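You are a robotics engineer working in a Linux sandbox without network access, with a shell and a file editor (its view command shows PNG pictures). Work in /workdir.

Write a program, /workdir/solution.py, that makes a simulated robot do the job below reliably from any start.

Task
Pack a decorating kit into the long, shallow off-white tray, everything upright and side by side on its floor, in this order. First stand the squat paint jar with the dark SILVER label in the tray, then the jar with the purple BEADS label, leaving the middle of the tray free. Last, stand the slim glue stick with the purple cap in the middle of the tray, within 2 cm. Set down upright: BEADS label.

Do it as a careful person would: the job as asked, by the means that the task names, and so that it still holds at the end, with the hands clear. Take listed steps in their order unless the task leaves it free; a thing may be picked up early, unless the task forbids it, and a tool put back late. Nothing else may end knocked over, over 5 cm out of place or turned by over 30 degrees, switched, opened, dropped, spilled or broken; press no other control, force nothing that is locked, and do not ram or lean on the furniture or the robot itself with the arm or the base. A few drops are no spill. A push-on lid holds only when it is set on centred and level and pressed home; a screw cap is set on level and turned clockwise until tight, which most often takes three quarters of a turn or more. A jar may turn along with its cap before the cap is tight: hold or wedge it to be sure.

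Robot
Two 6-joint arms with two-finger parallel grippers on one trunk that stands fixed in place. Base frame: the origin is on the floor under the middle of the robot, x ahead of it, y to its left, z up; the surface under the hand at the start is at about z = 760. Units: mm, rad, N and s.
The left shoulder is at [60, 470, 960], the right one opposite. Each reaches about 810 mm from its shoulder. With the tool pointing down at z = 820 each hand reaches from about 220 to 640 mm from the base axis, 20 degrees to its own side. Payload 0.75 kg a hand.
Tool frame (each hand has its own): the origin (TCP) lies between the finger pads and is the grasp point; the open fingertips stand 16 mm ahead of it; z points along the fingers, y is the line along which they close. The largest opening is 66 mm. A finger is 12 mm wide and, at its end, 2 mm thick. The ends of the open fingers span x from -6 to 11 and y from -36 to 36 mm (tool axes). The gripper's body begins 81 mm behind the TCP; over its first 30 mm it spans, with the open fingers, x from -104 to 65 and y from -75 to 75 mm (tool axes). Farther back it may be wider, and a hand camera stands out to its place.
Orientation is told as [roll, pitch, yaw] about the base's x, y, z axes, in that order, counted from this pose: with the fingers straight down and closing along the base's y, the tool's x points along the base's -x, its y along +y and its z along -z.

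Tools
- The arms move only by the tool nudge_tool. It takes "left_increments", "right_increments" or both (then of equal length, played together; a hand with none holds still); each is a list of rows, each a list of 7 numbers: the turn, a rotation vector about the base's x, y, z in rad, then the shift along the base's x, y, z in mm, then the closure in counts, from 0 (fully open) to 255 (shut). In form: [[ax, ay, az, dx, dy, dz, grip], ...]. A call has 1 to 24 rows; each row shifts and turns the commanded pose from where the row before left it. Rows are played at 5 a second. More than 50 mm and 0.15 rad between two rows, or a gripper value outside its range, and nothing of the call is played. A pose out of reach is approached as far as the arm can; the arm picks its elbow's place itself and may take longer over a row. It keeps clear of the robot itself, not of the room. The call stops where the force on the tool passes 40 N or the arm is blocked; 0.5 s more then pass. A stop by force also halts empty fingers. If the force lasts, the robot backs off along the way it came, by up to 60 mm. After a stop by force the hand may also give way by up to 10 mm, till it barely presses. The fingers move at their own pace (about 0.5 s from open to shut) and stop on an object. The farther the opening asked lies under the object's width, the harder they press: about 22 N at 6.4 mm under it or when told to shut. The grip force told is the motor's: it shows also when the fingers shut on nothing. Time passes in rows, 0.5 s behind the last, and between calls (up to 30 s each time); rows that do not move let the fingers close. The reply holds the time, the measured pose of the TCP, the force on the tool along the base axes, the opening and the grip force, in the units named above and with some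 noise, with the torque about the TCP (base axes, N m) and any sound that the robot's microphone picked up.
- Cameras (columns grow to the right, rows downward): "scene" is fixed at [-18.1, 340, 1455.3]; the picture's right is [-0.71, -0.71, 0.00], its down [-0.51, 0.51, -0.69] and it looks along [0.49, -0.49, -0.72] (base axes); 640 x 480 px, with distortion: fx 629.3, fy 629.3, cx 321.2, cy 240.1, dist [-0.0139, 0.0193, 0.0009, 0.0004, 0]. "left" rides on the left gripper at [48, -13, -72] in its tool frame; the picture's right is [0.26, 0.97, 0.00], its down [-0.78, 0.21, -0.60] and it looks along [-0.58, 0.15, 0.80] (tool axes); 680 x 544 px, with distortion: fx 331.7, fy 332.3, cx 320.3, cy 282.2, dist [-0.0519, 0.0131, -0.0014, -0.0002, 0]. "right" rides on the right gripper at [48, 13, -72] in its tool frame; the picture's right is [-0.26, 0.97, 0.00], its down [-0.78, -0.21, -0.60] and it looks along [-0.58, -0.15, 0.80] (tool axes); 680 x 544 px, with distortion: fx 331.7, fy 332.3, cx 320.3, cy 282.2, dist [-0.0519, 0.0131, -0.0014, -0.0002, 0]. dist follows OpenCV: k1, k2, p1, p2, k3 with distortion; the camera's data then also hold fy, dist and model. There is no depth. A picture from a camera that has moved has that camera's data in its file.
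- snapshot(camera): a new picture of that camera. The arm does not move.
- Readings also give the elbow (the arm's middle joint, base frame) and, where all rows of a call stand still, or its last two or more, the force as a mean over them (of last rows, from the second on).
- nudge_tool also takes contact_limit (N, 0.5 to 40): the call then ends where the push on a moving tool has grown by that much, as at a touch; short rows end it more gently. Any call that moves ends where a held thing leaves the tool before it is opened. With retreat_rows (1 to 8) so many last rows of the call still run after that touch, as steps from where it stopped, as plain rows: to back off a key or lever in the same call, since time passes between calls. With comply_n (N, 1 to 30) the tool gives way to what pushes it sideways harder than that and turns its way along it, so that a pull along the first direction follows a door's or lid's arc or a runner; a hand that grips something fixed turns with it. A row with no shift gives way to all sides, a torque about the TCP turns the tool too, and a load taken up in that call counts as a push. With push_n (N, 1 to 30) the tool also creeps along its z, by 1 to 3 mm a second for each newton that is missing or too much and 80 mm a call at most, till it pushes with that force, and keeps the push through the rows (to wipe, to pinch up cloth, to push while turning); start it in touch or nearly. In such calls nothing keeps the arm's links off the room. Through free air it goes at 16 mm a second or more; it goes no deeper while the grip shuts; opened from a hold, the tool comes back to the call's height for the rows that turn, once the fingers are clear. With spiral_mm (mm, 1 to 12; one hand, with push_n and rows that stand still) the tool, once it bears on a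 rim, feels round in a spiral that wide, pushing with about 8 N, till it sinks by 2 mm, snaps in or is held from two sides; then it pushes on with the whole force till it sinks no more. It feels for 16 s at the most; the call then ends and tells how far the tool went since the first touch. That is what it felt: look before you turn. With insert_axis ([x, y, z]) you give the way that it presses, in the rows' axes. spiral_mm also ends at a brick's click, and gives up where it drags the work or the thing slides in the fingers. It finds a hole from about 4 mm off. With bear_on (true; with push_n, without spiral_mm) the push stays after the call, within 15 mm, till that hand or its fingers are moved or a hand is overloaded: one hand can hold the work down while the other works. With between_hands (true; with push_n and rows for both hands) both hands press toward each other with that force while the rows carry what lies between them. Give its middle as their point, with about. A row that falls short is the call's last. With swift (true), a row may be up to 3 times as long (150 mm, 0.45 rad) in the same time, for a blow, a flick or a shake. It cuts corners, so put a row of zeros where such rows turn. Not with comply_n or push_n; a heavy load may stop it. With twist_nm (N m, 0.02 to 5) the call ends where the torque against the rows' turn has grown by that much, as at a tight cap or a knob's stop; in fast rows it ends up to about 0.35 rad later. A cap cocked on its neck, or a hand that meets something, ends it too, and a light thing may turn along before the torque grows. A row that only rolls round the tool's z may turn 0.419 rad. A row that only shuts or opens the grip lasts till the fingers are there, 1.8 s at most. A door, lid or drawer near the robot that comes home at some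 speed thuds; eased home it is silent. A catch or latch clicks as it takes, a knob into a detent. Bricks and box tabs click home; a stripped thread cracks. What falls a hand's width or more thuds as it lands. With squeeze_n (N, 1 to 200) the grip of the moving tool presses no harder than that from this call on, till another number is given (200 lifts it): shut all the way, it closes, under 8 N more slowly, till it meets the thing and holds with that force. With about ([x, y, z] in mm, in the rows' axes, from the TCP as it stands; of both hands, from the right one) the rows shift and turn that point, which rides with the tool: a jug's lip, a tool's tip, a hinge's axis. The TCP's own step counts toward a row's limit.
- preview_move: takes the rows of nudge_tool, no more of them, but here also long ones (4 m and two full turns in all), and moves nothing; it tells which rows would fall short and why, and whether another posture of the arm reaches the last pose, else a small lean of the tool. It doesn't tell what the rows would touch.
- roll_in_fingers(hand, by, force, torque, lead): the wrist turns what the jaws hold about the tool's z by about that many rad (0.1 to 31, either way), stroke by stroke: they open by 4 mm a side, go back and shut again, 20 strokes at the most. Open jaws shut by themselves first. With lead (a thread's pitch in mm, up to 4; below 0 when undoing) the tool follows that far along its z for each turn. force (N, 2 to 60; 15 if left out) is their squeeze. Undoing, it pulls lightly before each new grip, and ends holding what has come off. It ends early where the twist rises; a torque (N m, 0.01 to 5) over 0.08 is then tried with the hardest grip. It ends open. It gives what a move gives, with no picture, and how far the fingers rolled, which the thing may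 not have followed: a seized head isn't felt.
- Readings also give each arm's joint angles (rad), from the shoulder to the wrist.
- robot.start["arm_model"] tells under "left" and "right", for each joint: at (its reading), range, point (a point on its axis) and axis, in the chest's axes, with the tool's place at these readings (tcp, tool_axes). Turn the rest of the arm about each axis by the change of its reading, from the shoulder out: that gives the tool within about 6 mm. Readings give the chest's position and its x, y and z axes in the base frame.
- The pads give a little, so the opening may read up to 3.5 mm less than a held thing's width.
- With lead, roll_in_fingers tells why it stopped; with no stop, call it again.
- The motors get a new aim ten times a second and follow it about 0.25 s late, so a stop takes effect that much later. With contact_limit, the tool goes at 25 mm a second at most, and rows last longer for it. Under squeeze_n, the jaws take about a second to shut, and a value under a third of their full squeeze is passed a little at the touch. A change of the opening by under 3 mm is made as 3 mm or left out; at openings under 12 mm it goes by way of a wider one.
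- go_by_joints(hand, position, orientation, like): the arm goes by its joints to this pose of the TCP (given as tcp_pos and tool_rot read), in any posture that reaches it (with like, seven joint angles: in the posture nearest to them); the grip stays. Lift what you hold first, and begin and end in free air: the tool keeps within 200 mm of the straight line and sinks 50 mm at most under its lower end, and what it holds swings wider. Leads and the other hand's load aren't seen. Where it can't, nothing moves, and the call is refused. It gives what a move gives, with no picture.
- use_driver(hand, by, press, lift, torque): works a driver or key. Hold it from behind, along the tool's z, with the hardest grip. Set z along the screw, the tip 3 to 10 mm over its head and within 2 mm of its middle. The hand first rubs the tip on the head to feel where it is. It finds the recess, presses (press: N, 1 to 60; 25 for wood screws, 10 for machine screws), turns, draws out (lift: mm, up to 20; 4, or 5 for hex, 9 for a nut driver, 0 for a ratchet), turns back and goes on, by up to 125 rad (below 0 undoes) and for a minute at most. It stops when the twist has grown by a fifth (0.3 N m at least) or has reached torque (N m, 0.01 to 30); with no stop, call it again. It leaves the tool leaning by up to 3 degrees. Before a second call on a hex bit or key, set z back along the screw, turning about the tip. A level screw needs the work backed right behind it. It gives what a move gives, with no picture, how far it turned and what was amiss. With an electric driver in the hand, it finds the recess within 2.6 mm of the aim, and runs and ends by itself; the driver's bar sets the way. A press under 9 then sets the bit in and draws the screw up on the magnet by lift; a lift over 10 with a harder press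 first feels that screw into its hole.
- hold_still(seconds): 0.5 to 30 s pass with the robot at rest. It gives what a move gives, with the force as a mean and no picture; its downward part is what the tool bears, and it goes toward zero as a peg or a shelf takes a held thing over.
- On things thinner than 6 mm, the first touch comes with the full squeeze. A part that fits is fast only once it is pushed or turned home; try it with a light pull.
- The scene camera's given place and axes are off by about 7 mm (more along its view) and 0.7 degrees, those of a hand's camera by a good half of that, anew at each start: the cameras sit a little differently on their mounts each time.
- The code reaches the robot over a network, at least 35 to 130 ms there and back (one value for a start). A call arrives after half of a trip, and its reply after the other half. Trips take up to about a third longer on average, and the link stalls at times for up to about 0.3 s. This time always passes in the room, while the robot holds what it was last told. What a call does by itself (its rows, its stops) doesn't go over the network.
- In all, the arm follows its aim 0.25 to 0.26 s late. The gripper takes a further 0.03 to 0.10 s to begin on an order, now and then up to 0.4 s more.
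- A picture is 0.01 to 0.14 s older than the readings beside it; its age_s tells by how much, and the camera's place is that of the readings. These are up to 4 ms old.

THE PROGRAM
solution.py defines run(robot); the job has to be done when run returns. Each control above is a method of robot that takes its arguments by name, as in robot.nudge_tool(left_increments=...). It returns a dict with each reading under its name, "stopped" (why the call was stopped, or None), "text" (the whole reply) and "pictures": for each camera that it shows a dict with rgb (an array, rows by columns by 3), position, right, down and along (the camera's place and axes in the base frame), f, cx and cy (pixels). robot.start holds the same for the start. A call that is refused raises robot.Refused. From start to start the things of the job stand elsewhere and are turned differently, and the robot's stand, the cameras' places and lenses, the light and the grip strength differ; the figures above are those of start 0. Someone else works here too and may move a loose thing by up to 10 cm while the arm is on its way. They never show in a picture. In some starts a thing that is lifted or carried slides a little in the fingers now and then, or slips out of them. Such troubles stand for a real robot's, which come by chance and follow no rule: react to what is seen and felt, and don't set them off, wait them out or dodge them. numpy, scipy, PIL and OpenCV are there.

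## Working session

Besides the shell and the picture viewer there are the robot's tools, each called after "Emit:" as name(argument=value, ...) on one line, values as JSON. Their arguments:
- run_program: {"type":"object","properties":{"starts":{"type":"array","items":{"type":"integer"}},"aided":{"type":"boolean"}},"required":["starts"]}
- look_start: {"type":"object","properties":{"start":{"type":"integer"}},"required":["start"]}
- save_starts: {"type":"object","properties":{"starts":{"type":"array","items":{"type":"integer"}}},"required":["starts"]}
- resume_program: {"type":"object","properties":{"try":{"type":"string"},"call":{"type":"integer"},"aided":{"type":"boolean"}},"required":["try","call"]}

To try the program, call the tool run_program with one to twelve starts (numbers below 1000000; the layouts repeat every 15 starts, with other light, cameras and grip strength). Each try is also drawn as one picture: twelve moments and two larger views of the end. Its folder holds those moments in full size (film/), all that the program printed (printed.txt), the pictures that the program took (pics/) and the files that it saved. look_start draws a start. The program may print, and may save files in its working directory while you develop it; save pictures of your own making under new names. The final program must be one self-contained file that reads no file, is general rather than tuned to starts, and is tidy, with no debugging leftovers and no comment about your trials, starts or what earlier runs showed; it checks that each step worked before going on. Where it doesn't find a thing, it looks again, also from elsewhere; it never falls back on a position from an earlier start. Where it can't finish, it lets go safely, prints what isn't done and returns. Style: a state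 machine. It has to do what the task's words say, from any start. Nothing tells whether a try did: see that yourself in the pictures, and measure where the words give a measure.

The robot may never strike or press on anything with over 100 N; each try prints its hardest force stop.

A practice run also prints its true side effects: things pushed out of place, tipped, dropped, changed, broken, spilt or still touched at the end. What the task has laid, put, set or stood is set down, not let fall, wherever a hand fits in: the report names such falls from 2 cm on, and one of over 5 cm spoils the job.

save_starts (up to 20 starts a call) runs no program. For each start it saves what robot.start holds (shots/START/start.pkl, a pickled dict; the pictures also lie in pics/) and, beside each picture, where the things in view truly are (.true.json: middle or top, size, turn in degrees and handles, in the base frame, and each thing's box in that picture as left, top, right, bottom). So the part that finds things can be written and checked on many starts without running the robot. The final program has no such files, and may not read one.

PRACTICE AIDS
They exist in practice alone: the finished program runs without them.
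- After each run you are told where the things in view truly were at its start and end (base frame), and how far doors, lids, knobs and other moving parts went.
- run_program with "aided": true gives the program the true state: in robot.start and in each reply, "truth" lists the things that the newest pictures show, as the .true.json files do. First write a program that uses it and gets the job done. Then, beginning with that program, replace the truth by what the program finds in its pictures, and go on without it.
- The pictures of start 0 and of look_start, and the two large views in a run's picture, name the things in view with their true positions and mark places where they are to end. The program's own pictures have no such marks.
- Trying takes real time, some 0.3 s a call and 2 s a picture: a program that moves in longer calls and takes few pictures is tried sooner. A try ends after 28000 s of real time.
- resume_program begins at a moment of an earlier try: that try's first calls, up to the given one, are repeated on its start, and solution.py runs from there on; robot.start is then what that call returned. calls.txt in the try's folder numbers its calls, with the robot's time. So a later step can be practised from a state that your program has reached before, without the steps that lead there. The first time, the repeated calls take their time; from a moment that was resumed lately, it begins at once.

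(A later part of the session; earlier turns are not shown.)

View /tmp/m.png

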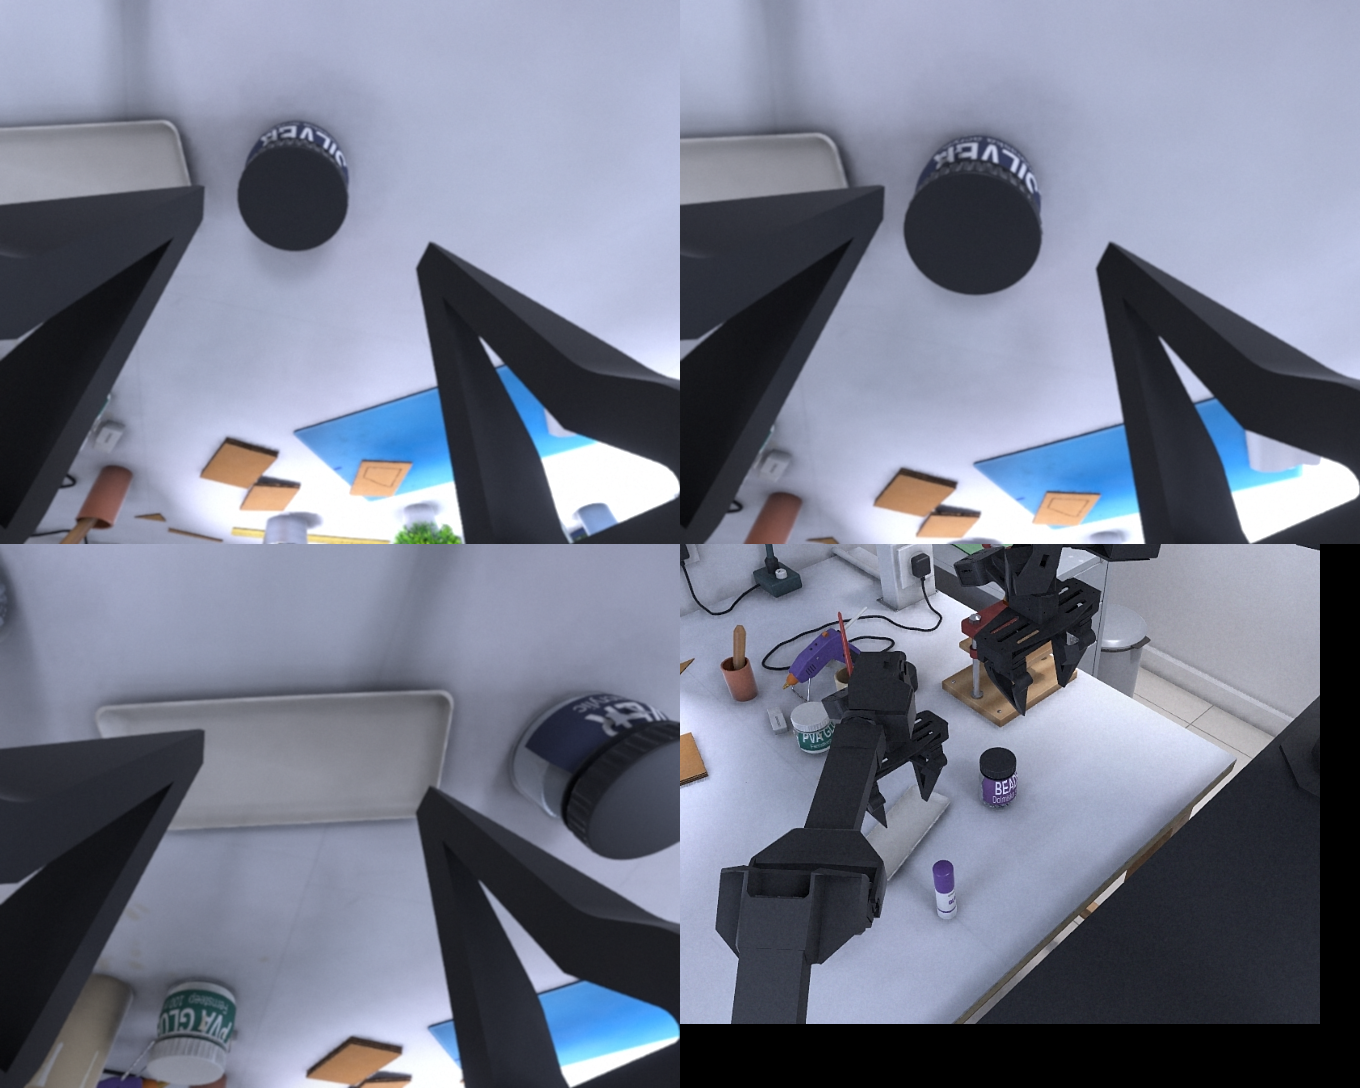

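```bash
cd /workdir; cat > dev/base.py <<'E'
import numpy as np, pickle
from scipy.spatial.transform import Rotation as Rot
np.set_printoptions(precision=3,suppress=True,linewidth=200)
R0=np.diag([-1.,1,-1])
def rv(v): return Rot.from_rotvec(v).as_matrix()
def lg(R): return Rot.from_matrix(R).as_rotvec()
def pose(r,h): return np.array(r[h+'_tcp_pos']),Rot.from_euler('xyz',r[h+'_tool_rot']).as_matrix()@R0
def toolR(yaw,lean): return rv([0,0,yaw])@rv([0,-lean,0])@R0
J6=[0,1,3,4,5,6]
class Kin:
    def __init__(s,start,h):
        m=start['arm_model'][h];off=np.array([0,0,960.])
        s.P=np.array(m['point'])[J6]+off;A=np.array(m['axis'])[J6];s.A=A/np.linalg.norm(A,axis=1)[:,None]
        s.at=np.array(m['at'])[J6];s.tcp=np.array(m['tcp'])+off
        s.R=Rot.from_matrix(np.array(m['tool_axes']).T).as_matrix();s.range=np.array(m['range'])[J6]
    def fk(s,q,full=False):
        R=np.eye(3);t=np.zeros(3);pts=[];axs=[]
        for j in range(6):
            pts.append(R@s.P[j]+t);axs.append(R@s.A[j])
            r=rv(s.A[j]*(q[j]-s.at[j]));t=R@(s.P[j]-r@s.P[j])+t;R=R@r
        p=R@s.tcp+t
        if full: return p,R@s.R,np.array(pts),np.array(axs)
        return p,R@s.R
    def jac(s,q):
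        p,R,pts,axs=s.fk(q,True);return np.vstack([np.cross(axs,p-pts).T,axs.T])
    def ik(s,p,R,q):
        q=np.array(q,float)
        for i in range(60):
            a,B=s.fk(q);e=np.r_[p-a,200*lg(R@B.T)]
            if np.abs(e).max()<1e-3: break
            J=s.jac(q);J[3:]*=200
            d=np.linalg.solve(J.T@J+4*np.eye(6),J.T@e);q+=d*min(1,.3/np.abs(d).max())
        return q
def joints(r,h): return np.array(r[h+'_joint angles'])[J6]
E
cat > dev/exp2.py <<'E'
def run(robot):
    LOG=[];st={'r':robot.start}
    T={t['name']:t for t in robot.start['truth'] if 'centre' in t}
    tray=np.array(T['emblem tray']['centre'][:2]);sil=np.array(T['silver paint jar']['centre'][:2]);bead=np.array(T['bead jar']['centre'][:2]);glue=np.array(T['glue stick']['centre'][:2])
    cmd={h:list(pose(robot.start,h)) for h in('left','right')};K={h:Kin(robot.start,h) for h in cmd}
    def go(h,p,R,g=0,step=25,snap=True,extra=1):
        d=np.array(p)-cmd[h][0];w=lg(R@cmd[h][1].T)
        n=min(24-extra,max(1,int(np.ceil(max(np.linalg.norm(d)/step,np.linalg.norm(w)/.1)))))
        r=robot.nudge_tool(**{h+'_increments':[list(w/n)+list(d/n)+[g]]*n+[[0]*6+[g]]*extra})
        cmd[h]=[np.array(p,float),R];e=dict(h=h,r=r,cp=np.array(p,float),cR=R)
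        if r['stopped']: print(r['stopped'])
        if snap: e['pic']=robot.snapshot(camera=h)['pictures'][h]
        LOG.append(e)
    for h,sh,objs in (('left',np.array([60,470.]),[sil,glue,tray]),('right',np.array([60,-470.]),[bead,glue,tray])):
        home=[x.copy() for x in cmd[h]]
        for g in (60,128,200,255,0): go(h,*home,g=g,extra=3)
        for o in objs:
            d=o-sh;yaw=np.arctan2(d[1],d[0]);r=np.linalg.norm(d);u=d/r
            for lean,back,z,dy in ((0,60,960,0),(0,60,910,.5),(.3,70,930,-.4),(.35,40,900,0),(.6,100,900,0),(.6,60,890,.3)):
                rr=min(r-back,560+200*np.sin(lean)-(10 if z>920 else 0)-(20 if lean==0 else 0))
                go(h,np.r_[sh+u*rr,z],toolR(yaw+dy,lean))
        p=cmd[h][0].copy();R=cmd[h][1]
        for d in ([0,0,15],[0,0,-15],[15,0,0],[-15,0,0],[0,15,0],[0,-15,0]):
            go(h,p+d,R,snap=False);go(h,p,R)
        go(h,np.r_[home[0][:2]+[-40,80*np.sign(sh[1])],1030],home[1])
    pickle.dump(dict(log=LOG,start=robot.start),open('log.pkl','wb'))
E
cat dev/base.py dev/exp2.py > solution.py
```

```text
(no output)
```

Emit:
run_program(starts=[0,3,9], aided=true)

```text
start 0: the program ran to its end; ended at 119 s after 132 calls; force stops 0; side effects: none; picture: runs/004_start0/film.png
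truly, at the start (base frame, mm): silver paint jar middle [430.0, 190.0, 790.0], turned -90.0 degrees; emblem tray top [476.0, 39.0, 763.0], turned -73.0 degrees; bead jar middle [430.0, -110.0, 799.0], turned -90.0 degrees; glue stick middle [334.0, 77.0, 808.0], turned -71.0 degrees; silver paint jar lid middle [430.0, 190.0, 817.0], turned -90.0 degrees; bead jar lid middle [430.0, -110.0, 835.0], turned -90.0 degrees; emblem tray middle [476.0, 39.0, 766.0], turned -73.0 degrees; press screw middle [600.0, -325.0, 1000.0], turned to 0.0 degrees (shut 0.0, open 1800.0); press yoke middle [615.0, -325.0, 870.0], slid to 0.0 (shut 0.0, open 60.0); press platen middle [615.0, -325.0, 844.0], slid to -0.0 (shut 0.0, open 14.0); glue brush middle [751.0, -85.0, 848.0], turned 60.0 degrees; glue jar lid middle [725.0, 15.0, 817.0], turned -80.0 degrees; glue brush pot middle [735.0, -75.0, 802.0], turned -90.0 degrees
truly, at the end (base frame, mm): silver paint jar middle [430.0, 190.0, 790.0], turned -90.0 degrees; emblem tray top [476.0, 39.0, 763.0], turned -73.0 degrees; bead jar middle [430.0, -110.0, 799.0], turned -90.0 degrees; glue stick middle [334.0, 77.0, 808.0], turned -71.0 degrees; bead jar lid middle [430.0, -110.0, 835.0], turned -90.0 degrees; silver paint jar lid middle [430.0, 190.0, 817.0], turned -90.0 degrees; press screw middle [600.0, -325.0, 1000.0], turned to 0.0 degrees (shut 0.0, open 1800.0); press yoke middle [615.0, -325.0, 870.0], slid to 0.0 (shut 0.0, open 60.0); emblem tray middle [476.0, 39.0, 766.0], turned -73.0 degrees; press platen middle [615.0, -325.0, 844.0], slid to -0.0 (shut 0.0, open 14.0)
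truly, parts that move: press screw turns from 0 (shut) to 1800 (open) degrees: 0 at the start, 0 to 0 on the way, 0 at the end; press yoke slides from 0 (shut) to 60 (open) mm: 0 at the start, 0 to 0 on the way, 0 at the end; press platen slides from 0 (shut) to 14 (open) mm: -0 at the start, -0 to -0 on the way, -0 at the end; board clip turns from 0 (shut) to 28 (open) degrees: -0 at the start, -0 to -0 on the way, -0 at the end; glue gun switch slides from 0 (shut) to 7 (open) mm: 0 at the start, 0 to 0 on the way, 0 at the end

start 3: the program ran to its end; ended at 123 s after 132 calls; force stops 0; side effects: none; picture: runs/004_start3/film.png
truly, at the start (base frame, mm): silver paint jar middle [430.0, 190.0, 790.0], turned -90.0 degrees; emblem tray top [498.0, 34.0, 763.0], turned -120.0 degrees; bead jar middle [430.0, -110.0, 799.0], turned -90.0 degrees; glue stick middle [360.0, 17.0, 808.0], turned 118.0 degrees; bead jar lid middle [430.0, -110.0, 835.0], turned -90.0 degrees; silver paint jar lid middle [430.0, 190.0, 817.0], turned -90.0 degrees; press screw middle [600.0, -325.0, 1000.0], turned to 0.0 degrees (shut 0.0, open 1800.0); emblem tray middle [498.0, 34.0, 766.0], turned -120.0 degrees; press yoke middle [615.0, -325.0, 870.0], slid to 0.0 (shut 0.0, open 60.0); press platen middle [615.0, -325.0, 844.0], slid to -0.0 (shut 0.0, open 14.0)
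truly, at the end (base frame, mm): silver paint jar middle [430.0, 190.0, 790.0], turned -90.0 degrees; emblem tray top [498.0, 34.0, 763.0], turned -120.0 degrees; bead jar middle [430.0, -110.0, 799.0], turned -90.0 degrees; glue stick middle [360.0, 17.0, 808.0], turned 118.0 degrees; bead jar lid middle [430.0, -110.0, 835.0], turned -90.0 degrees; silver paint jar lid middle [430.0, 190.0, 817.0], turned -90.0 degrees; press screw middle [600.0, -325.0, 1000.0], turned to 0.0 degrees (shut 0.0, open 1800.0); press yoke middle [615.0, -325.0, 870.0], slid to 0.0 (shut 0.0, open 60.0); press platen middle [615.0, -325.0, 844.0], slid to -0.0 (shut 0.0, open 14.0); emblem tray middle [498.0, 34.0, 766.0], turned -120.0 degrees
truly, parts that move: press screw turns from 0 (shut) to 1800 (open) degrees: 0 at the start, 0 to 0 on the way, 0 at the end; press yoke slides from 0 (shut) to 60 (open) mm: 0 at the start, 0 to 0 on the way, 0 at the end; press platen slides from 0 (shut) to 14 (open) mm: -0 at the start, -0 to -0 on the way, -0 at the end; glue gun switch slides from 0 (shut) to 7 (open) mm: 0 at the start, 0 to 0 on the way, 0 at the end; hot-melt stick slides from 0 (shut) to 64 (open) mm: 0 at the start, 0 to 0 on the way, 0 at the end

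start 9: the program ran to its end; ended at 117 s after 132 calls; force stops 0; side effects: none; picture: runs/004_start9/film.png
truly, at the start (base frame, mm): silver paint jar middle [430.0, 190.0, 790.0], turned -90.0 degrees; emblem tray top [543.0, 23.0, 763.0], turned -35.0 degrees; bead jar middle [430.0, -110.0, 799.0], turned -90.0 degrees; glue stick middle [423.0, -19.0, 808.0], turned -15.0 degrees; silver paint jar lid middle [430.0, 190.0, 817.0], turned -90.0 degrees; bead jar lid middle [430.0, -110.0, 835.0], turned -90.0 degrees; press screw middle [600.0, -325.0, 1000.0], turned to 0.0 degrees (shut 0.0, open 1800.0); emblem tray middle [543.0, 23.0, 766.0], turned -35.0 degrees; press yoke middle [615.0, -325.0, 870.0], slid to 0.0 (shut 0.0, open 60.0); press platen middle [615.0, -325.0, 844.0], slid to -0.0 (shut 0.0, open 14.0)
truly, at the end (base frame, mm): silver paint jar middle [430.0, 190.0, 790.0], turned -90.0 degrees; emblem tray top [543.0, 23.0, 763.0], turned -35.0 degrees; bead jar middle [430.0, -110.0, 799.0], turned -90.0 degrees; glue stick middle [423.0, -19.0, 808.0], turned -15.0 degrees; silver paint jar lid middle [430.0, 190.0, 817.0], turned -90.0 degrees; bead jar lid middle [430.0, -110.0, 835.0], turned -90.0 degrees; press screw middle [600.0, -325.0, 1000.0], turned to 0.0 degrees (shut 0.0, open 1800.0); press yoke middle [615.0, -325.0, 870.0], slid to 0.0 (shut 0.0, open 60.0); press platen middle [615.0, -325.0, 844.0], slid to -0.0 (shut 0.0, open 14.0); emblem tray middle [543.0, 23.0, 766.0], turned -35.0 degrees
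truly, parts that move: press screw turns from 0 (shut) to 1800 (open) degrees: 0 at the start, 0 to 0 on the way, 0 at the end; press yoke slides from 0 (shut) to 60 (open) mm: 0 at the start, 0 to 0 on the way, 0 at the end; press platen slides from 0 (shut) to 14 (open) mm: -0 at the start, -0 to -0 on the way, -0 at the end; board clip turns from 0 (shut) to 28 (open) degrees: -0 at the start, -0 to -0 on the way, -0 at the end; glue gun switch slides from 0 (shut) to 7 (open) mm: 0 at the start, 0 to 0 on the way, 0 at the end; hot-melt stick slides from 0 (shut) to 64 (open) mm: 0 at the start, 0 to 0 on the way, 0 at the end
```

```bash
cd /workdir; cat > dev/mont.py <<'E'
import cv2,numpy as np
def mont(ims,cols,path,scale=1.0,labels=None):
    H=max(i.shape[0] for i in ims);W=max(i.shape[1] for i in ims);out=[]
    for k,i in enumerate(ims):
        a=np.zeros((H,W,3),np.uint8);a[:i.shape[0],:i.shape[1]]=i[:,:,::-1]
        a=cv2.resize(a,None,fx=scale,fy=scale,interpolation=cv2.INTER_AREA if scale<1 else cv2.INTER_CUBIC)
        cv2.putText(a,str(labels[k] if labels else k),(4,18),0,.6,(0,255,255),2);out.append(a)
    while len(out)%cols: out.append(np.zeros_like(out[0]))
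    cv2.imwrite(path,np.vstack([np.hstack(out[i:i+cols]) for i in range(0,len(out),cols)]))
E
cd dev; python3 -c "
import pickle
from mont import *
L=[e for e in pickle.load(open('../runs/004_start9/log.pkl','rb'))['log'] if 'pic' in e]
idx=[1,3,6,8,9,10,14,16,17,18,20,22,36,38,40,52]
mont([L[i]['pic']['rgb'] for i in idx],4,'/tmp/m.png',.62,idx)"
```

```text
(no output)
```

View /tmp/m.png

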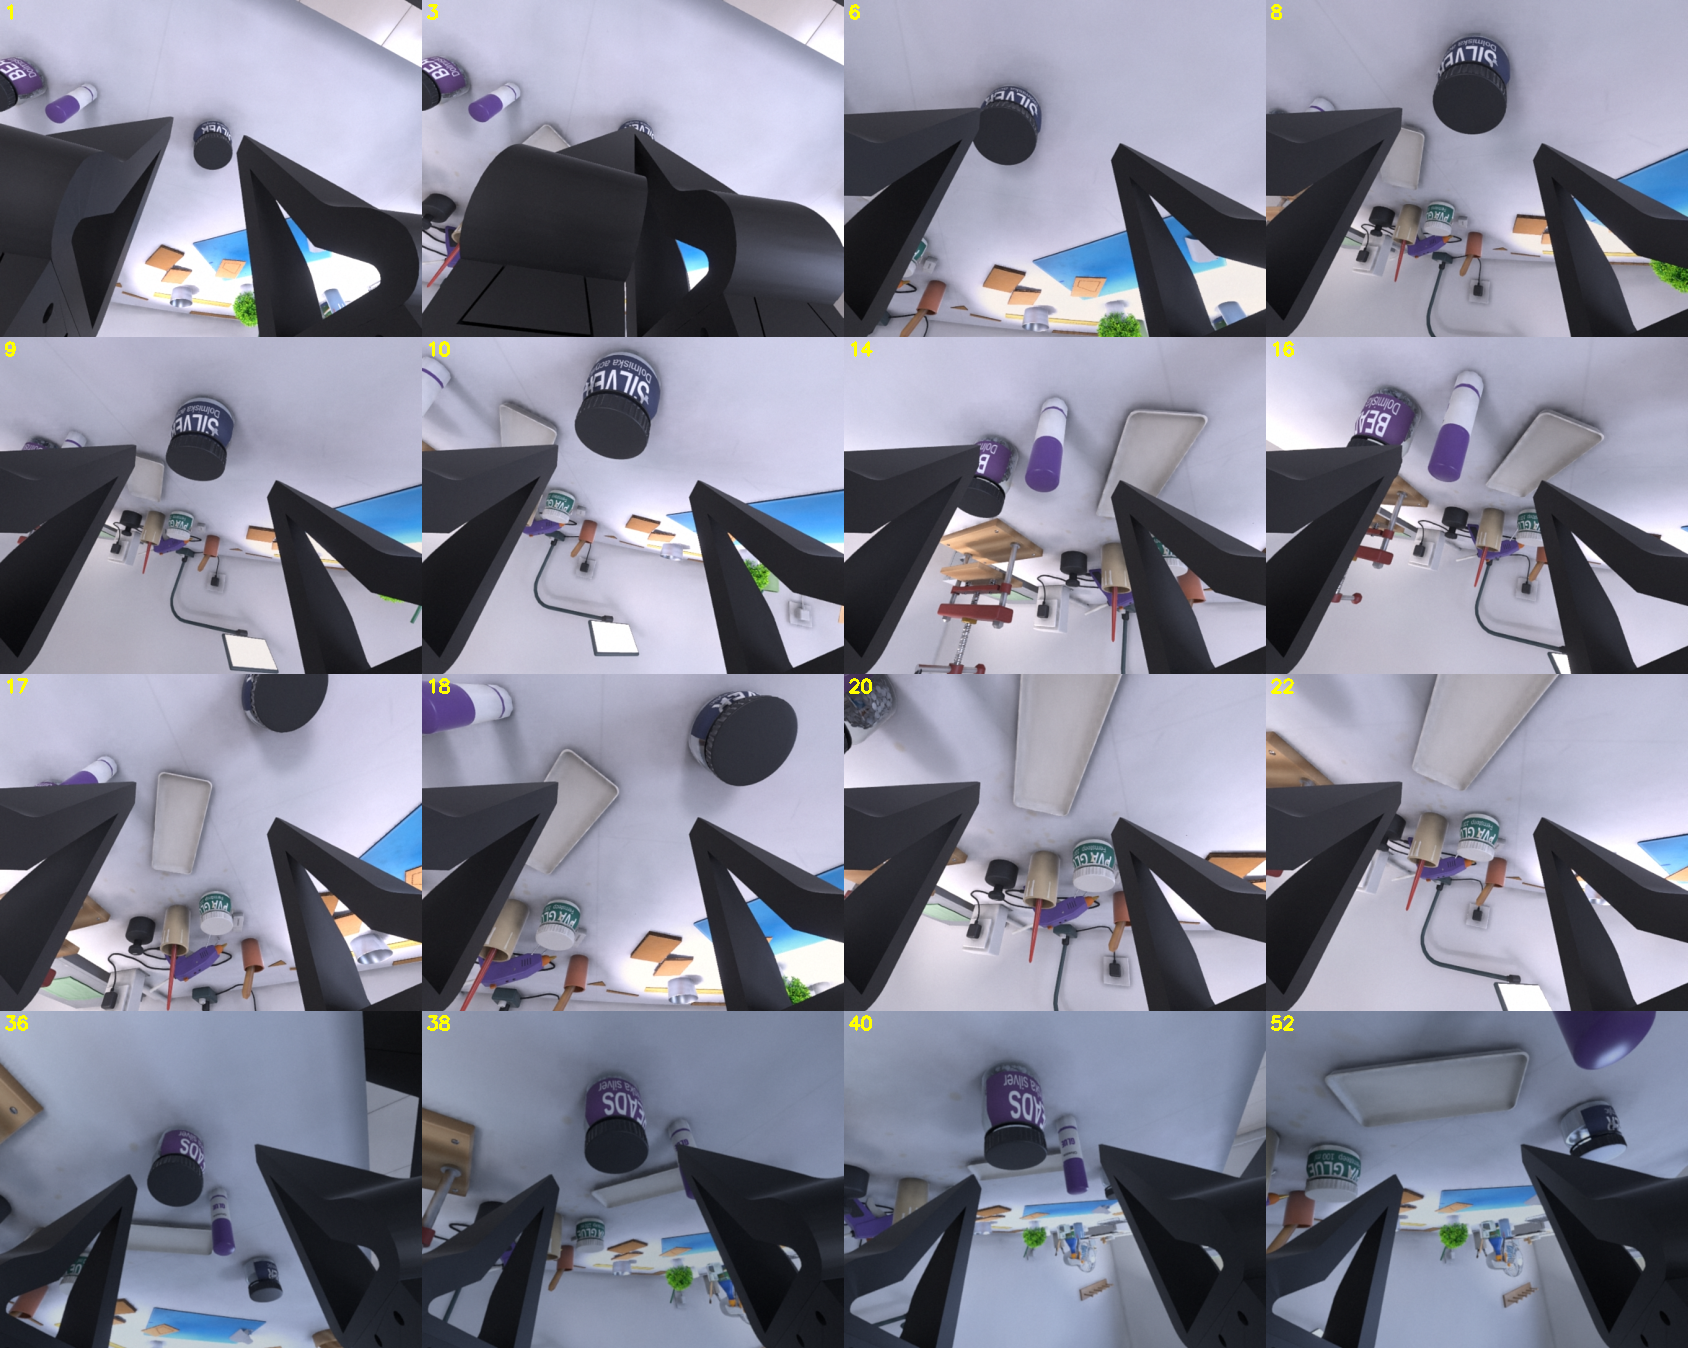

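```bash
cd /workdir/dev; python3 -c "
import pickle
from mont import *
L=[e for e in pickle.load(open('../runs/004_start9/log.pkl','rb'))['log'] if 'pic' in e]
def c(i,x,y,s=240): 
    return L[i]['pic']['rgb'][y:y+s,x:x+s][::-1,::-1]
ims=[c(10,200,0),c(16,130,20),c(16,350,60),c(18,400,0),c(52,220,20),c(40,180,60)]
mont(ims,3,'/tmp/m.png',2.5)"
```

```text
(no output)
```

View /tmp/m.png

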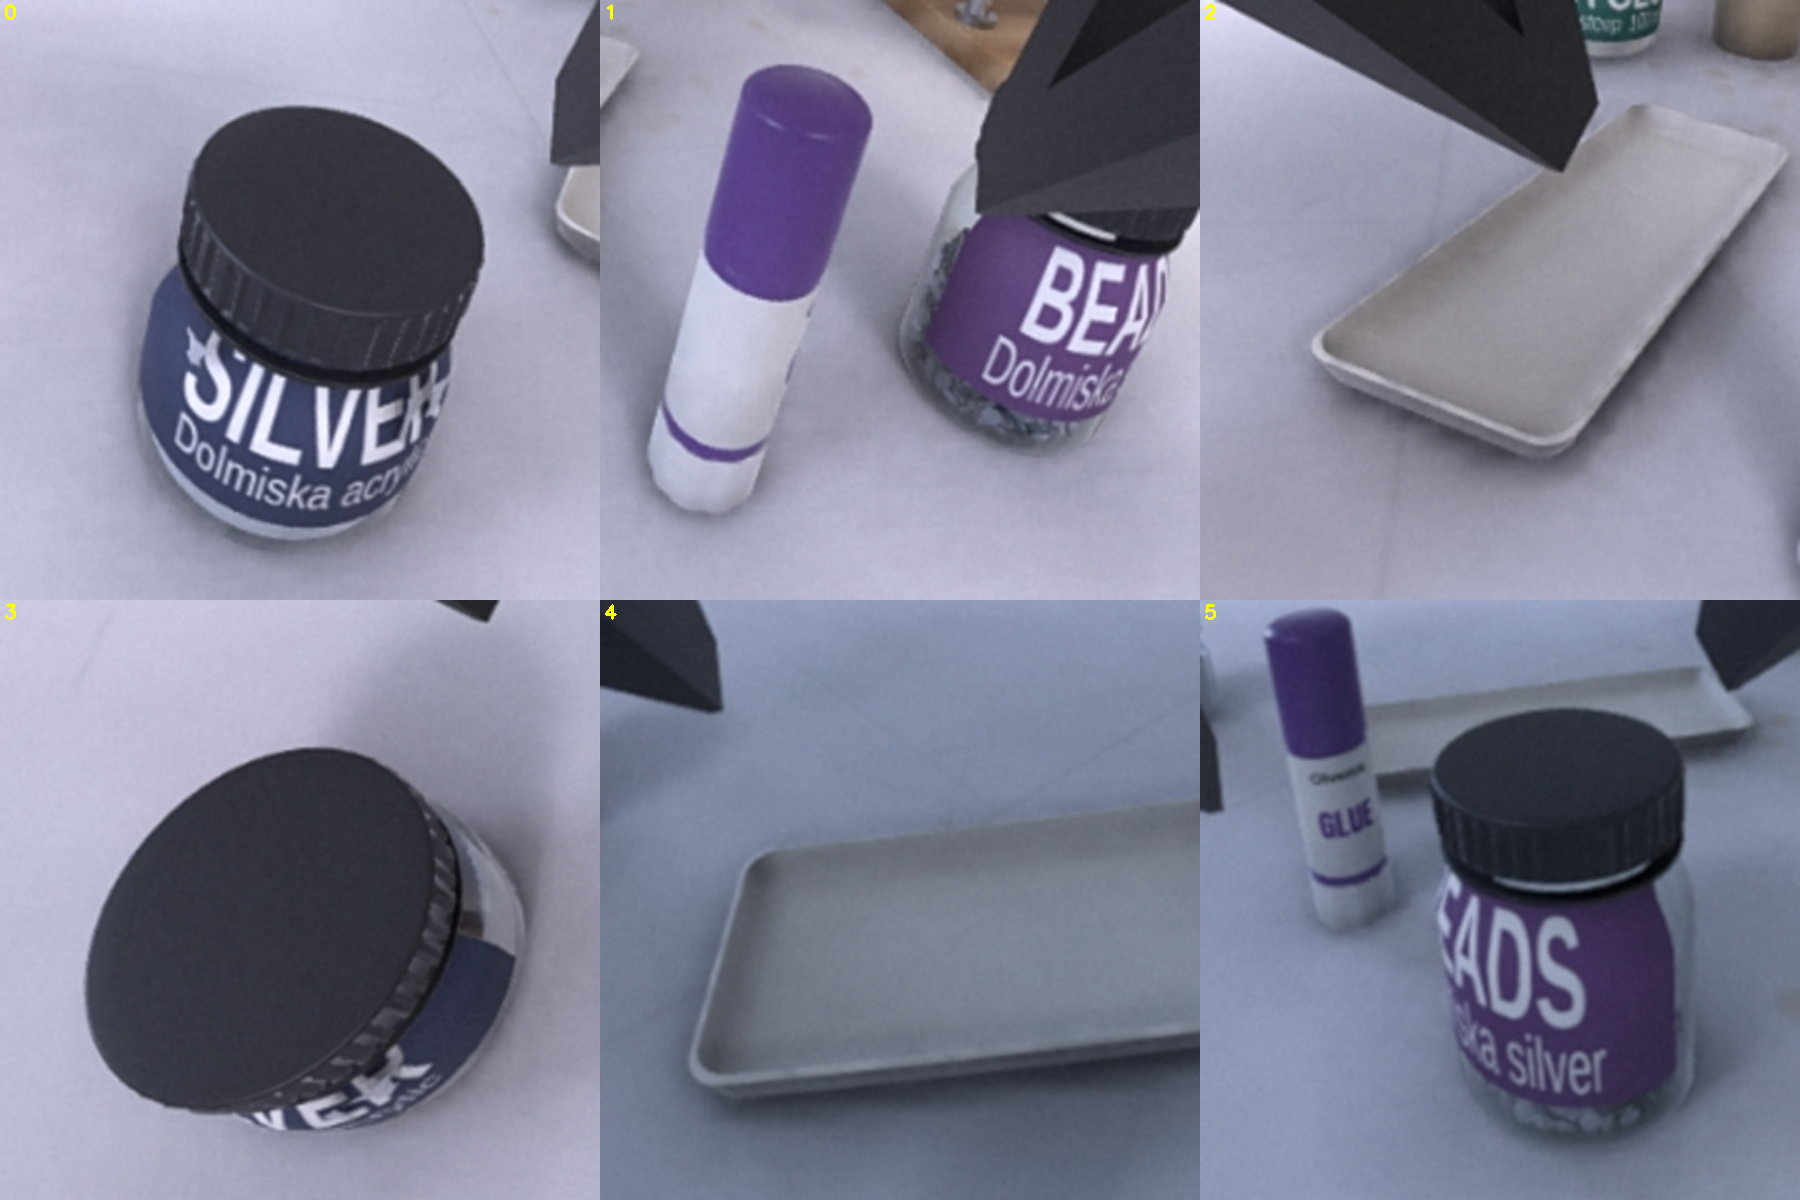

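```bash
cd /workdir/dev; python3 -c "
import pickle
from mont import *
L=[e for e in pickle.load(open('../runs/004_start9/log.pkl','rb'))['log'] if 'pic' in e]
ims=[L[i]['pic']['rgb'][:480,:640] for i in (16,52)]+[pickle.load(open(f'../shots/{i}/start.pkl','rb'))['pictures']['scene']['rgb'] for i in (12,14)]
out=[]
for k in range(2):
  for im in ims:
    f=cv2.GaussianBlur(im.astype(np.float32),(0,0),1.0);l=np.log(f+8)
    c=l[...,0]-l[...,2] if k==0 else (l[...,0]+l[...,2])/2-l[...,1]
    m=np.median(c[f.mean(2)>90]);print(m)
    a=np.clip(128+(c-m)*(700 if k==0 else 350),0,255).astype(np.uint8);out.append(np.dstack([a]*3))
mont(out,4,'/tmp/m.png',.75)"
```

```text
-0.094720125
-0.22423601
-0.12799954
-0.15194273
0.052244663
0.04066038
0.03461218
0.05264187
```

View /tmp/m.png

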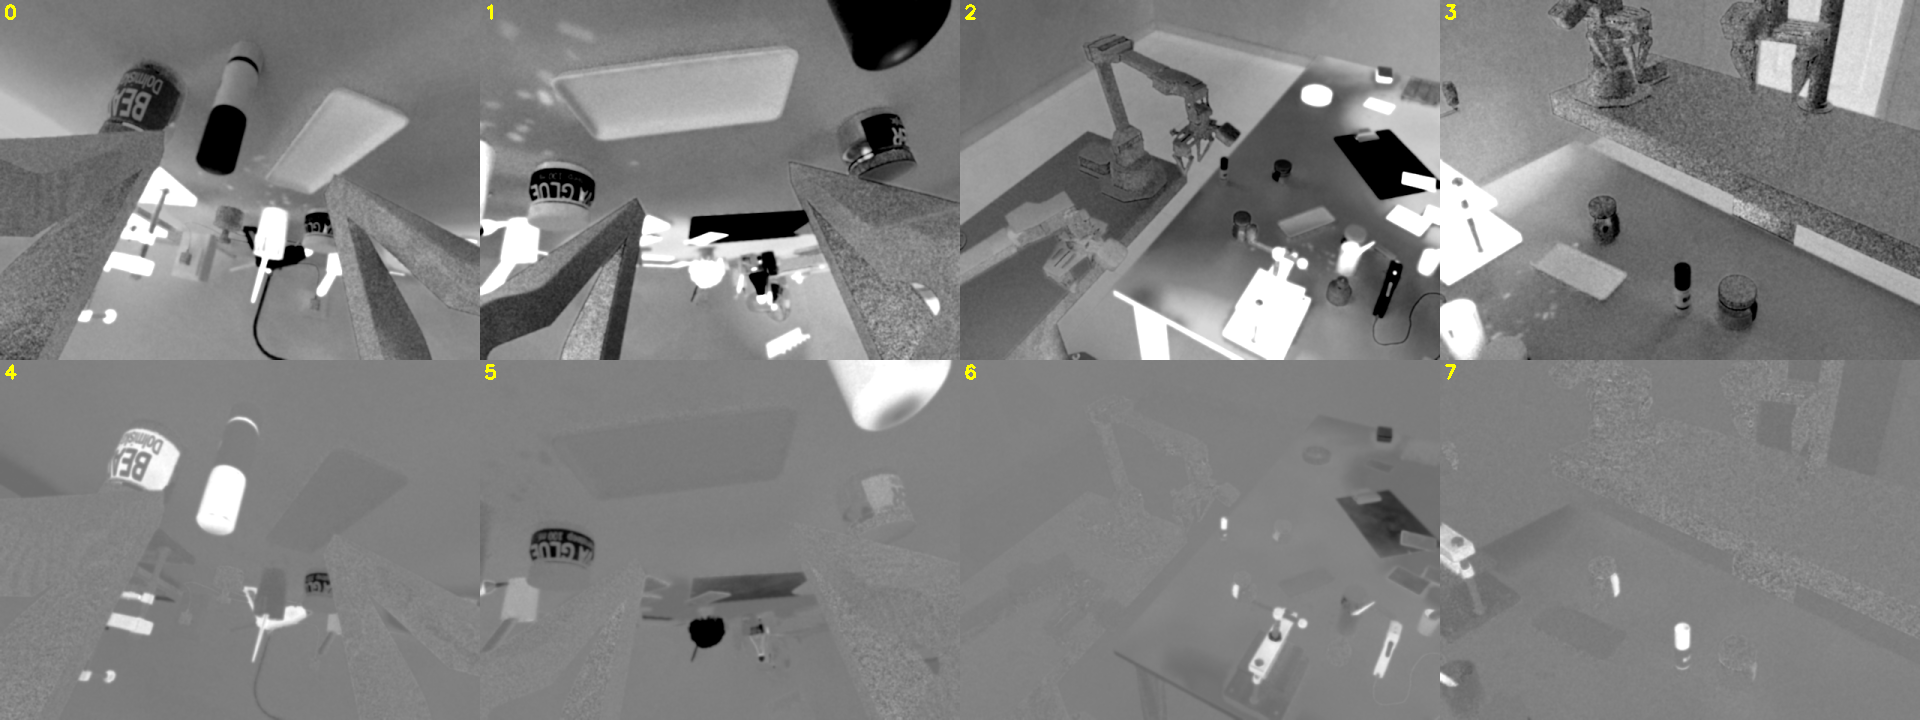

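```bash
cd /workdir/dev; cat > vis0.py <<'E'
from base import *
import cv2
class View:
    def __init__(s,pic):
        s.rgb=pic['rgb'];f=s.rgb.astype(np.float32)
        s.p=np.array(pic['position'],float);s.R=Rot.from_matrix(np.column_stack([pic['right'],pic['down'],pic['along']])).as_matrix()
        s.f=np.array([pic['f'],pic.get('fy',pic['f'])]);s.c=np.array([pic['cx'],pic['cy']]);s.k=np.array(pic.get('dist',np.zeros(5)))
        g=cv2.GaussianBlur(f,(0,0),.7);l=np.log(cv2.GaussianBlur(f,(0,0),1.)+8)
        lum=g.mean(2);s.white=np.percentile(lum,70)
        s.ch=dict(dark=-lum/s.white,warm=(l[...,0]-l[...,2])*5,purple=((g[...,0]+g[...,2])/2-2*g[...,1]*0-g[...,1])/s.white*4)
        s.lum=lum/s.white;s.h,s.w=lum.shape
    def px(s,P):
        z=np.maximum(P[...,2],1.);x=P[...,0]/z;y=P[...,1]/z;r2=np.minimum(x*x+y*y,4);k=s.k
        a=1+r2*(k[0]+r2*(k[1]+r2*k[4]))
        return np.stack([x*a+2*k[2]*x*y+k[3]*(r2+2*x*x),y*a+k[2]*(r2+2*y*y)+2*k[3]*x*y],-1)*s.f+s.c
    def samp(s,im,u):
        sh=u.shape[:-1];u=u.reshape(-1,2).astype(np.float32);n=len(u);W=1000;pad=(-n)%W
        u=np.vstack([u,np.zeros((pad,2),np.float32)]).reshape(-1,W,2)
        return cv2.remap(im,u[...,0],u[...,1],cv2.INTER_LINEAR,borderMode=cv2.BORDER_CONSTANT,borderValue=np.nan).ravel()[:n].reshape(sh)
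def ring(r,z,n=72):
    a=np.arange(n)*2*np.pi/n;return np.c_[r*np.cos(a),r*np.sin(a),np.full(n,z)]
def rrect(a,b,r,z):
    o=[]
    for k,(sx,sy) in enumerate([(1,1),(-1,1),(-1,-1),(1,-1)]):
        t=np.linspace(0,np.pi/2,7)+k*np.pi/2;o.append(np.c_[sx*(a-r)+r*np.cos(t),sy*(b-r)+r*np.sin(t),np.full(7,z)])
    return np.vstack(o)
def outline(v,pts,R,t,step=4):
    P=pts@R.T+t
    if P[:,2].min()<10: return None
    xy=P[:,:2]/P[:,2:]
    idx=cv2.convexHull(xy.astype(np.float32),returnPoints=False).ravel();j=np.roll(idx,-1)
    L=np.linalg.norm(xy[j]-xy[idx],axis=1)*v.f[0];cum=np.r_[0,np.cumsum(L)]
    n=int(np.clip(cum[-1]/step,24,240));s=(np.arange(n)+.5)*cum[-1]/n
    e=np.searchsorted(cum,s)-1;w=(s-cum[e])/L[e];a,b=idx[e],j[e]
    w=w*P[a,2]/(w*P[a,2]+(1-w)*P[b,2])
    X=P[a]+w[:,None]*(P[b]-P[a]);u=v.px(X);d=v.px(X+1e-3*(P[b]-P[a]))-u
    nn=np.c_[d[:,1],-d[:,0]];nn/=np.linalg.norm(nn,axis=1)[:,None]
    return (a,b,w),u,nn
def mp(pts,k): a,b,w=k;return pts[a]+w[:,None]*(pts[b]-pts[a])
def edges(v,ch,u,n,rng,free=None):
    s=np.arange(-rng-3,rng+3.01,.5);U=u[:,None]+s[None,:,None]*n[:,None];tg=np.c_[-n[:,1],n[:,0]]
    pr=np.mean([v.samp(v.ch[ch],U+o*tg[:,None]) for o in(-1.5,0,1.5)],0)
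    g=pr[:,:-4]-pr[:,4:];sg=s[2:-2]
    ok=np.isfinite(g).all(1);g=np.nan_to_num(g)
    sc=g*np.exp(-.5*(sg/(rng+1))**2);k=np.clip(sc.argmax(1),4,len(sg)-5);i=np.arange(len(u))
    den=g[i,k-2]-2*g[i,k]+g[i,k+2];off=sg[k]+np.clip(.5*(g[i,k-2]-g[i,k+2])/np.minimum(den,-1e-6),-1,1)
    ins=pr[i,np.maximum(k+2-6,0)];out=pr[i,np.minimum(k+2+6,len(s)-1)]
    U=u+off[:,None]*n
    li=v.samp(v.lum,U-3*n);lo=v.samp(v.lum,U+3*n)
    if ch=='dark': ok&=(ins-out>.35)&(li<.55)&(lo>.6)
    elif ch=='warm': ok&=(ins-out>.15)&(li>.4)&(lo>.35)&(ins-out<.9)
    else: ok&=(ins-out>.35)&(lo>.5)
    return U,ok
DIM0=dict(sr=29.8,sz0=49,sz1=63,sc=1.,br=25.8,bz0=67,bz1=81,bc=1.,gr=12.2,gz0=56,gz1=96.5,gc=2.,ta=85,tb=35,tr=9,tz=11.5,fa=81,fb=31,fz=1)
def shapes(D):
    def cyl(p): return np.vstack([ring(D[p+'r'],D[p+'z0']),ring(D[p+'r'],D[p+'z1']-D[p+'c']),ring(D[p+'r']-D[p+'c'],D[p+'z1'])])
    return dict(silver=cyl('s'),beads=cyl('b'),glue=cyl('g'),tray=np.vstack([rrect(D['ta'],D['tb'],D['tr'],D['tz']),rrect(D['fa'],D['fb'],D['tr']-2,D['fz'])]))
CH=dict(silver='dark',beads='dark',glue='purple',tray='warm')
NAMES=dict(silver='silver paint jar',beads='bead jar',glue='glue stick',tray='emblem tray')
def truth(tr):
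    T={t['name']:t for t in tr if 'centre' in t}
    return {k:np.array([*T[n]['centre'][:2],np.radians(T[n]['yaw']) if k=='tray' else 0]) for k,n in NAMES.items() if n in T}
def objpose(o): return rv([0,0,o[2]]),np.array([o[0],o[1],760.])
E
cat > fit0.py <<'E'
from vis0 import *
import sys
from scipy.optimize import least_squares
from mont import mont
S=shapes(DIM0)
def coarse(v,R,p,O):
    Ps=[]
    for k,o in O.items():
        Ro,to=objpose(o);ol=outline(v,S[k],R.T@Ro,R.T@(to-p),8)
        if ol is None: continue
        Ps.append((k,mp(S[k],ol[0])@Ro.T+to,ol[2]))
    best=(-1,None)
    for roll in np.radians([-4,-2,0,2,4]):
      for a in np.radians(np.arange(-7,7.1,.7)):
        Rs=[R@rv([a,b,roll]) for b in np.radians(np.arange(-7,7.1,.7))];sc=np.zeros(len(Rs))
        for k,W,n in Ps:
            u=v.px(np.einsum('nj,kji->kni',W-p,np.array(Rs)))
            c=np.nan_to_num(v.samp(v.ch[CH[k]],u-3*n)-v.samp(v.ch[CH[k]],u+3*n));sc+=np.clip(c,-.3,.4).sum(1)
        if sc.max()>best[0]: best=(sc.max(),Rs[sc.argmax()])
    return best[1]
def collect(v,R,p,O,rng,S=S):
    obs=[]
    for k,o in O.items():
        Ro,to=objpose(o);ol=outline(v,S[k],R.T@Ro,R.T@(to-p))
        if ol is None: continue
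        U,ok=edges(v,CH[k],ol[1],ol[2],rng)
        if ok.sum()>=8: obs.append((k,tuple(x[ok] for x in ol[0]),U[ok],ol[2][ok]))
    return obs
def resid(v,obs,R,p,O,S=S):
    out=[np.zeros(0)]
    for k,key,U,n in obs:
        Ro,to=objpose(O[k]);out.append(((v.px((mp(S[k],key)@Ro.T+to-p)@R)-U)*n).sum(1))
    return np.concatenate(out)
def fitcam(v,O,R=None,p=None,S=S,rngs=(10,6,4,3,2)):
    if R is None: R=coarse(v,v.R,v.p,O);p=v.p
    R1,p1=R,p;x=np.zeros(6)
    for rng in rngs:
        obs=collect(v,R,p,O,rng,S)
        f=lambda x: np.r_[resid(v,obs,rv(x[3:]/200)@R1,p1+x[:3],O,S),x/10]
        r=least_squares(f,x,loss='cauchy',f_scale=max(.7,rng/3));x=r.x;R=rv(x[3:]/200)@R1;p=p1+x[:3]
    return R,p,obs,resid(v,obs,R,p,O,S),r.jac
def draw(v,obs,R,p,O,S=S):
    im=v.rgb.copy()
    for k,o in O.items():
        Ro,to=objpose(o);ol=outline(v,S[k],R.T@Ro,R.T@(to-p))
        if ol is not None:
            for u in ol[1]: 
                if np.abs(u).max()<2000: cv2.circle(im,tuple(np.round(u).astype(int)),1,(255,0,0),-1)
    for k,key,U,n in obs:
        for u in U: cv2.circle(im,tuple(np.round(u).astype(int)),1,(0,255,0),-1)
    return im
if __name__=='__main__':
    st=sys.argv[1];D=pickle.load(open(f'../runs/004_start{st}/log.pkl','rb'));O=truth(D['start']['truth']);res=[];ims=[]
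    for i,e in enumerate([e for e in D['log'] if 'pic' in e]):
        v=View(e['pic']);R,p,obs,r,J=fitcam(v,O);res.append(dict(e=e,R=R,p=p,obs=obs,r=r))
        ims.append(draw(v,obs,R,p,O))
    pickle.dump((res,O,D['start']),open(f'/tmp/fit{st}.pkl','wb'))
    if st=='9': idx=[6,8,10,14,16,18,36,40,52];mont([ims[i] for i in idx],3,'/tmp/m.png',.8,idx)
E
time (python3 fit0.py 9 & python3 fit0.py 0; python3 fit0.py 3; wait)
```

```text
real	0m19.891s
user	0m28.687s
sys	0m0.967s
```

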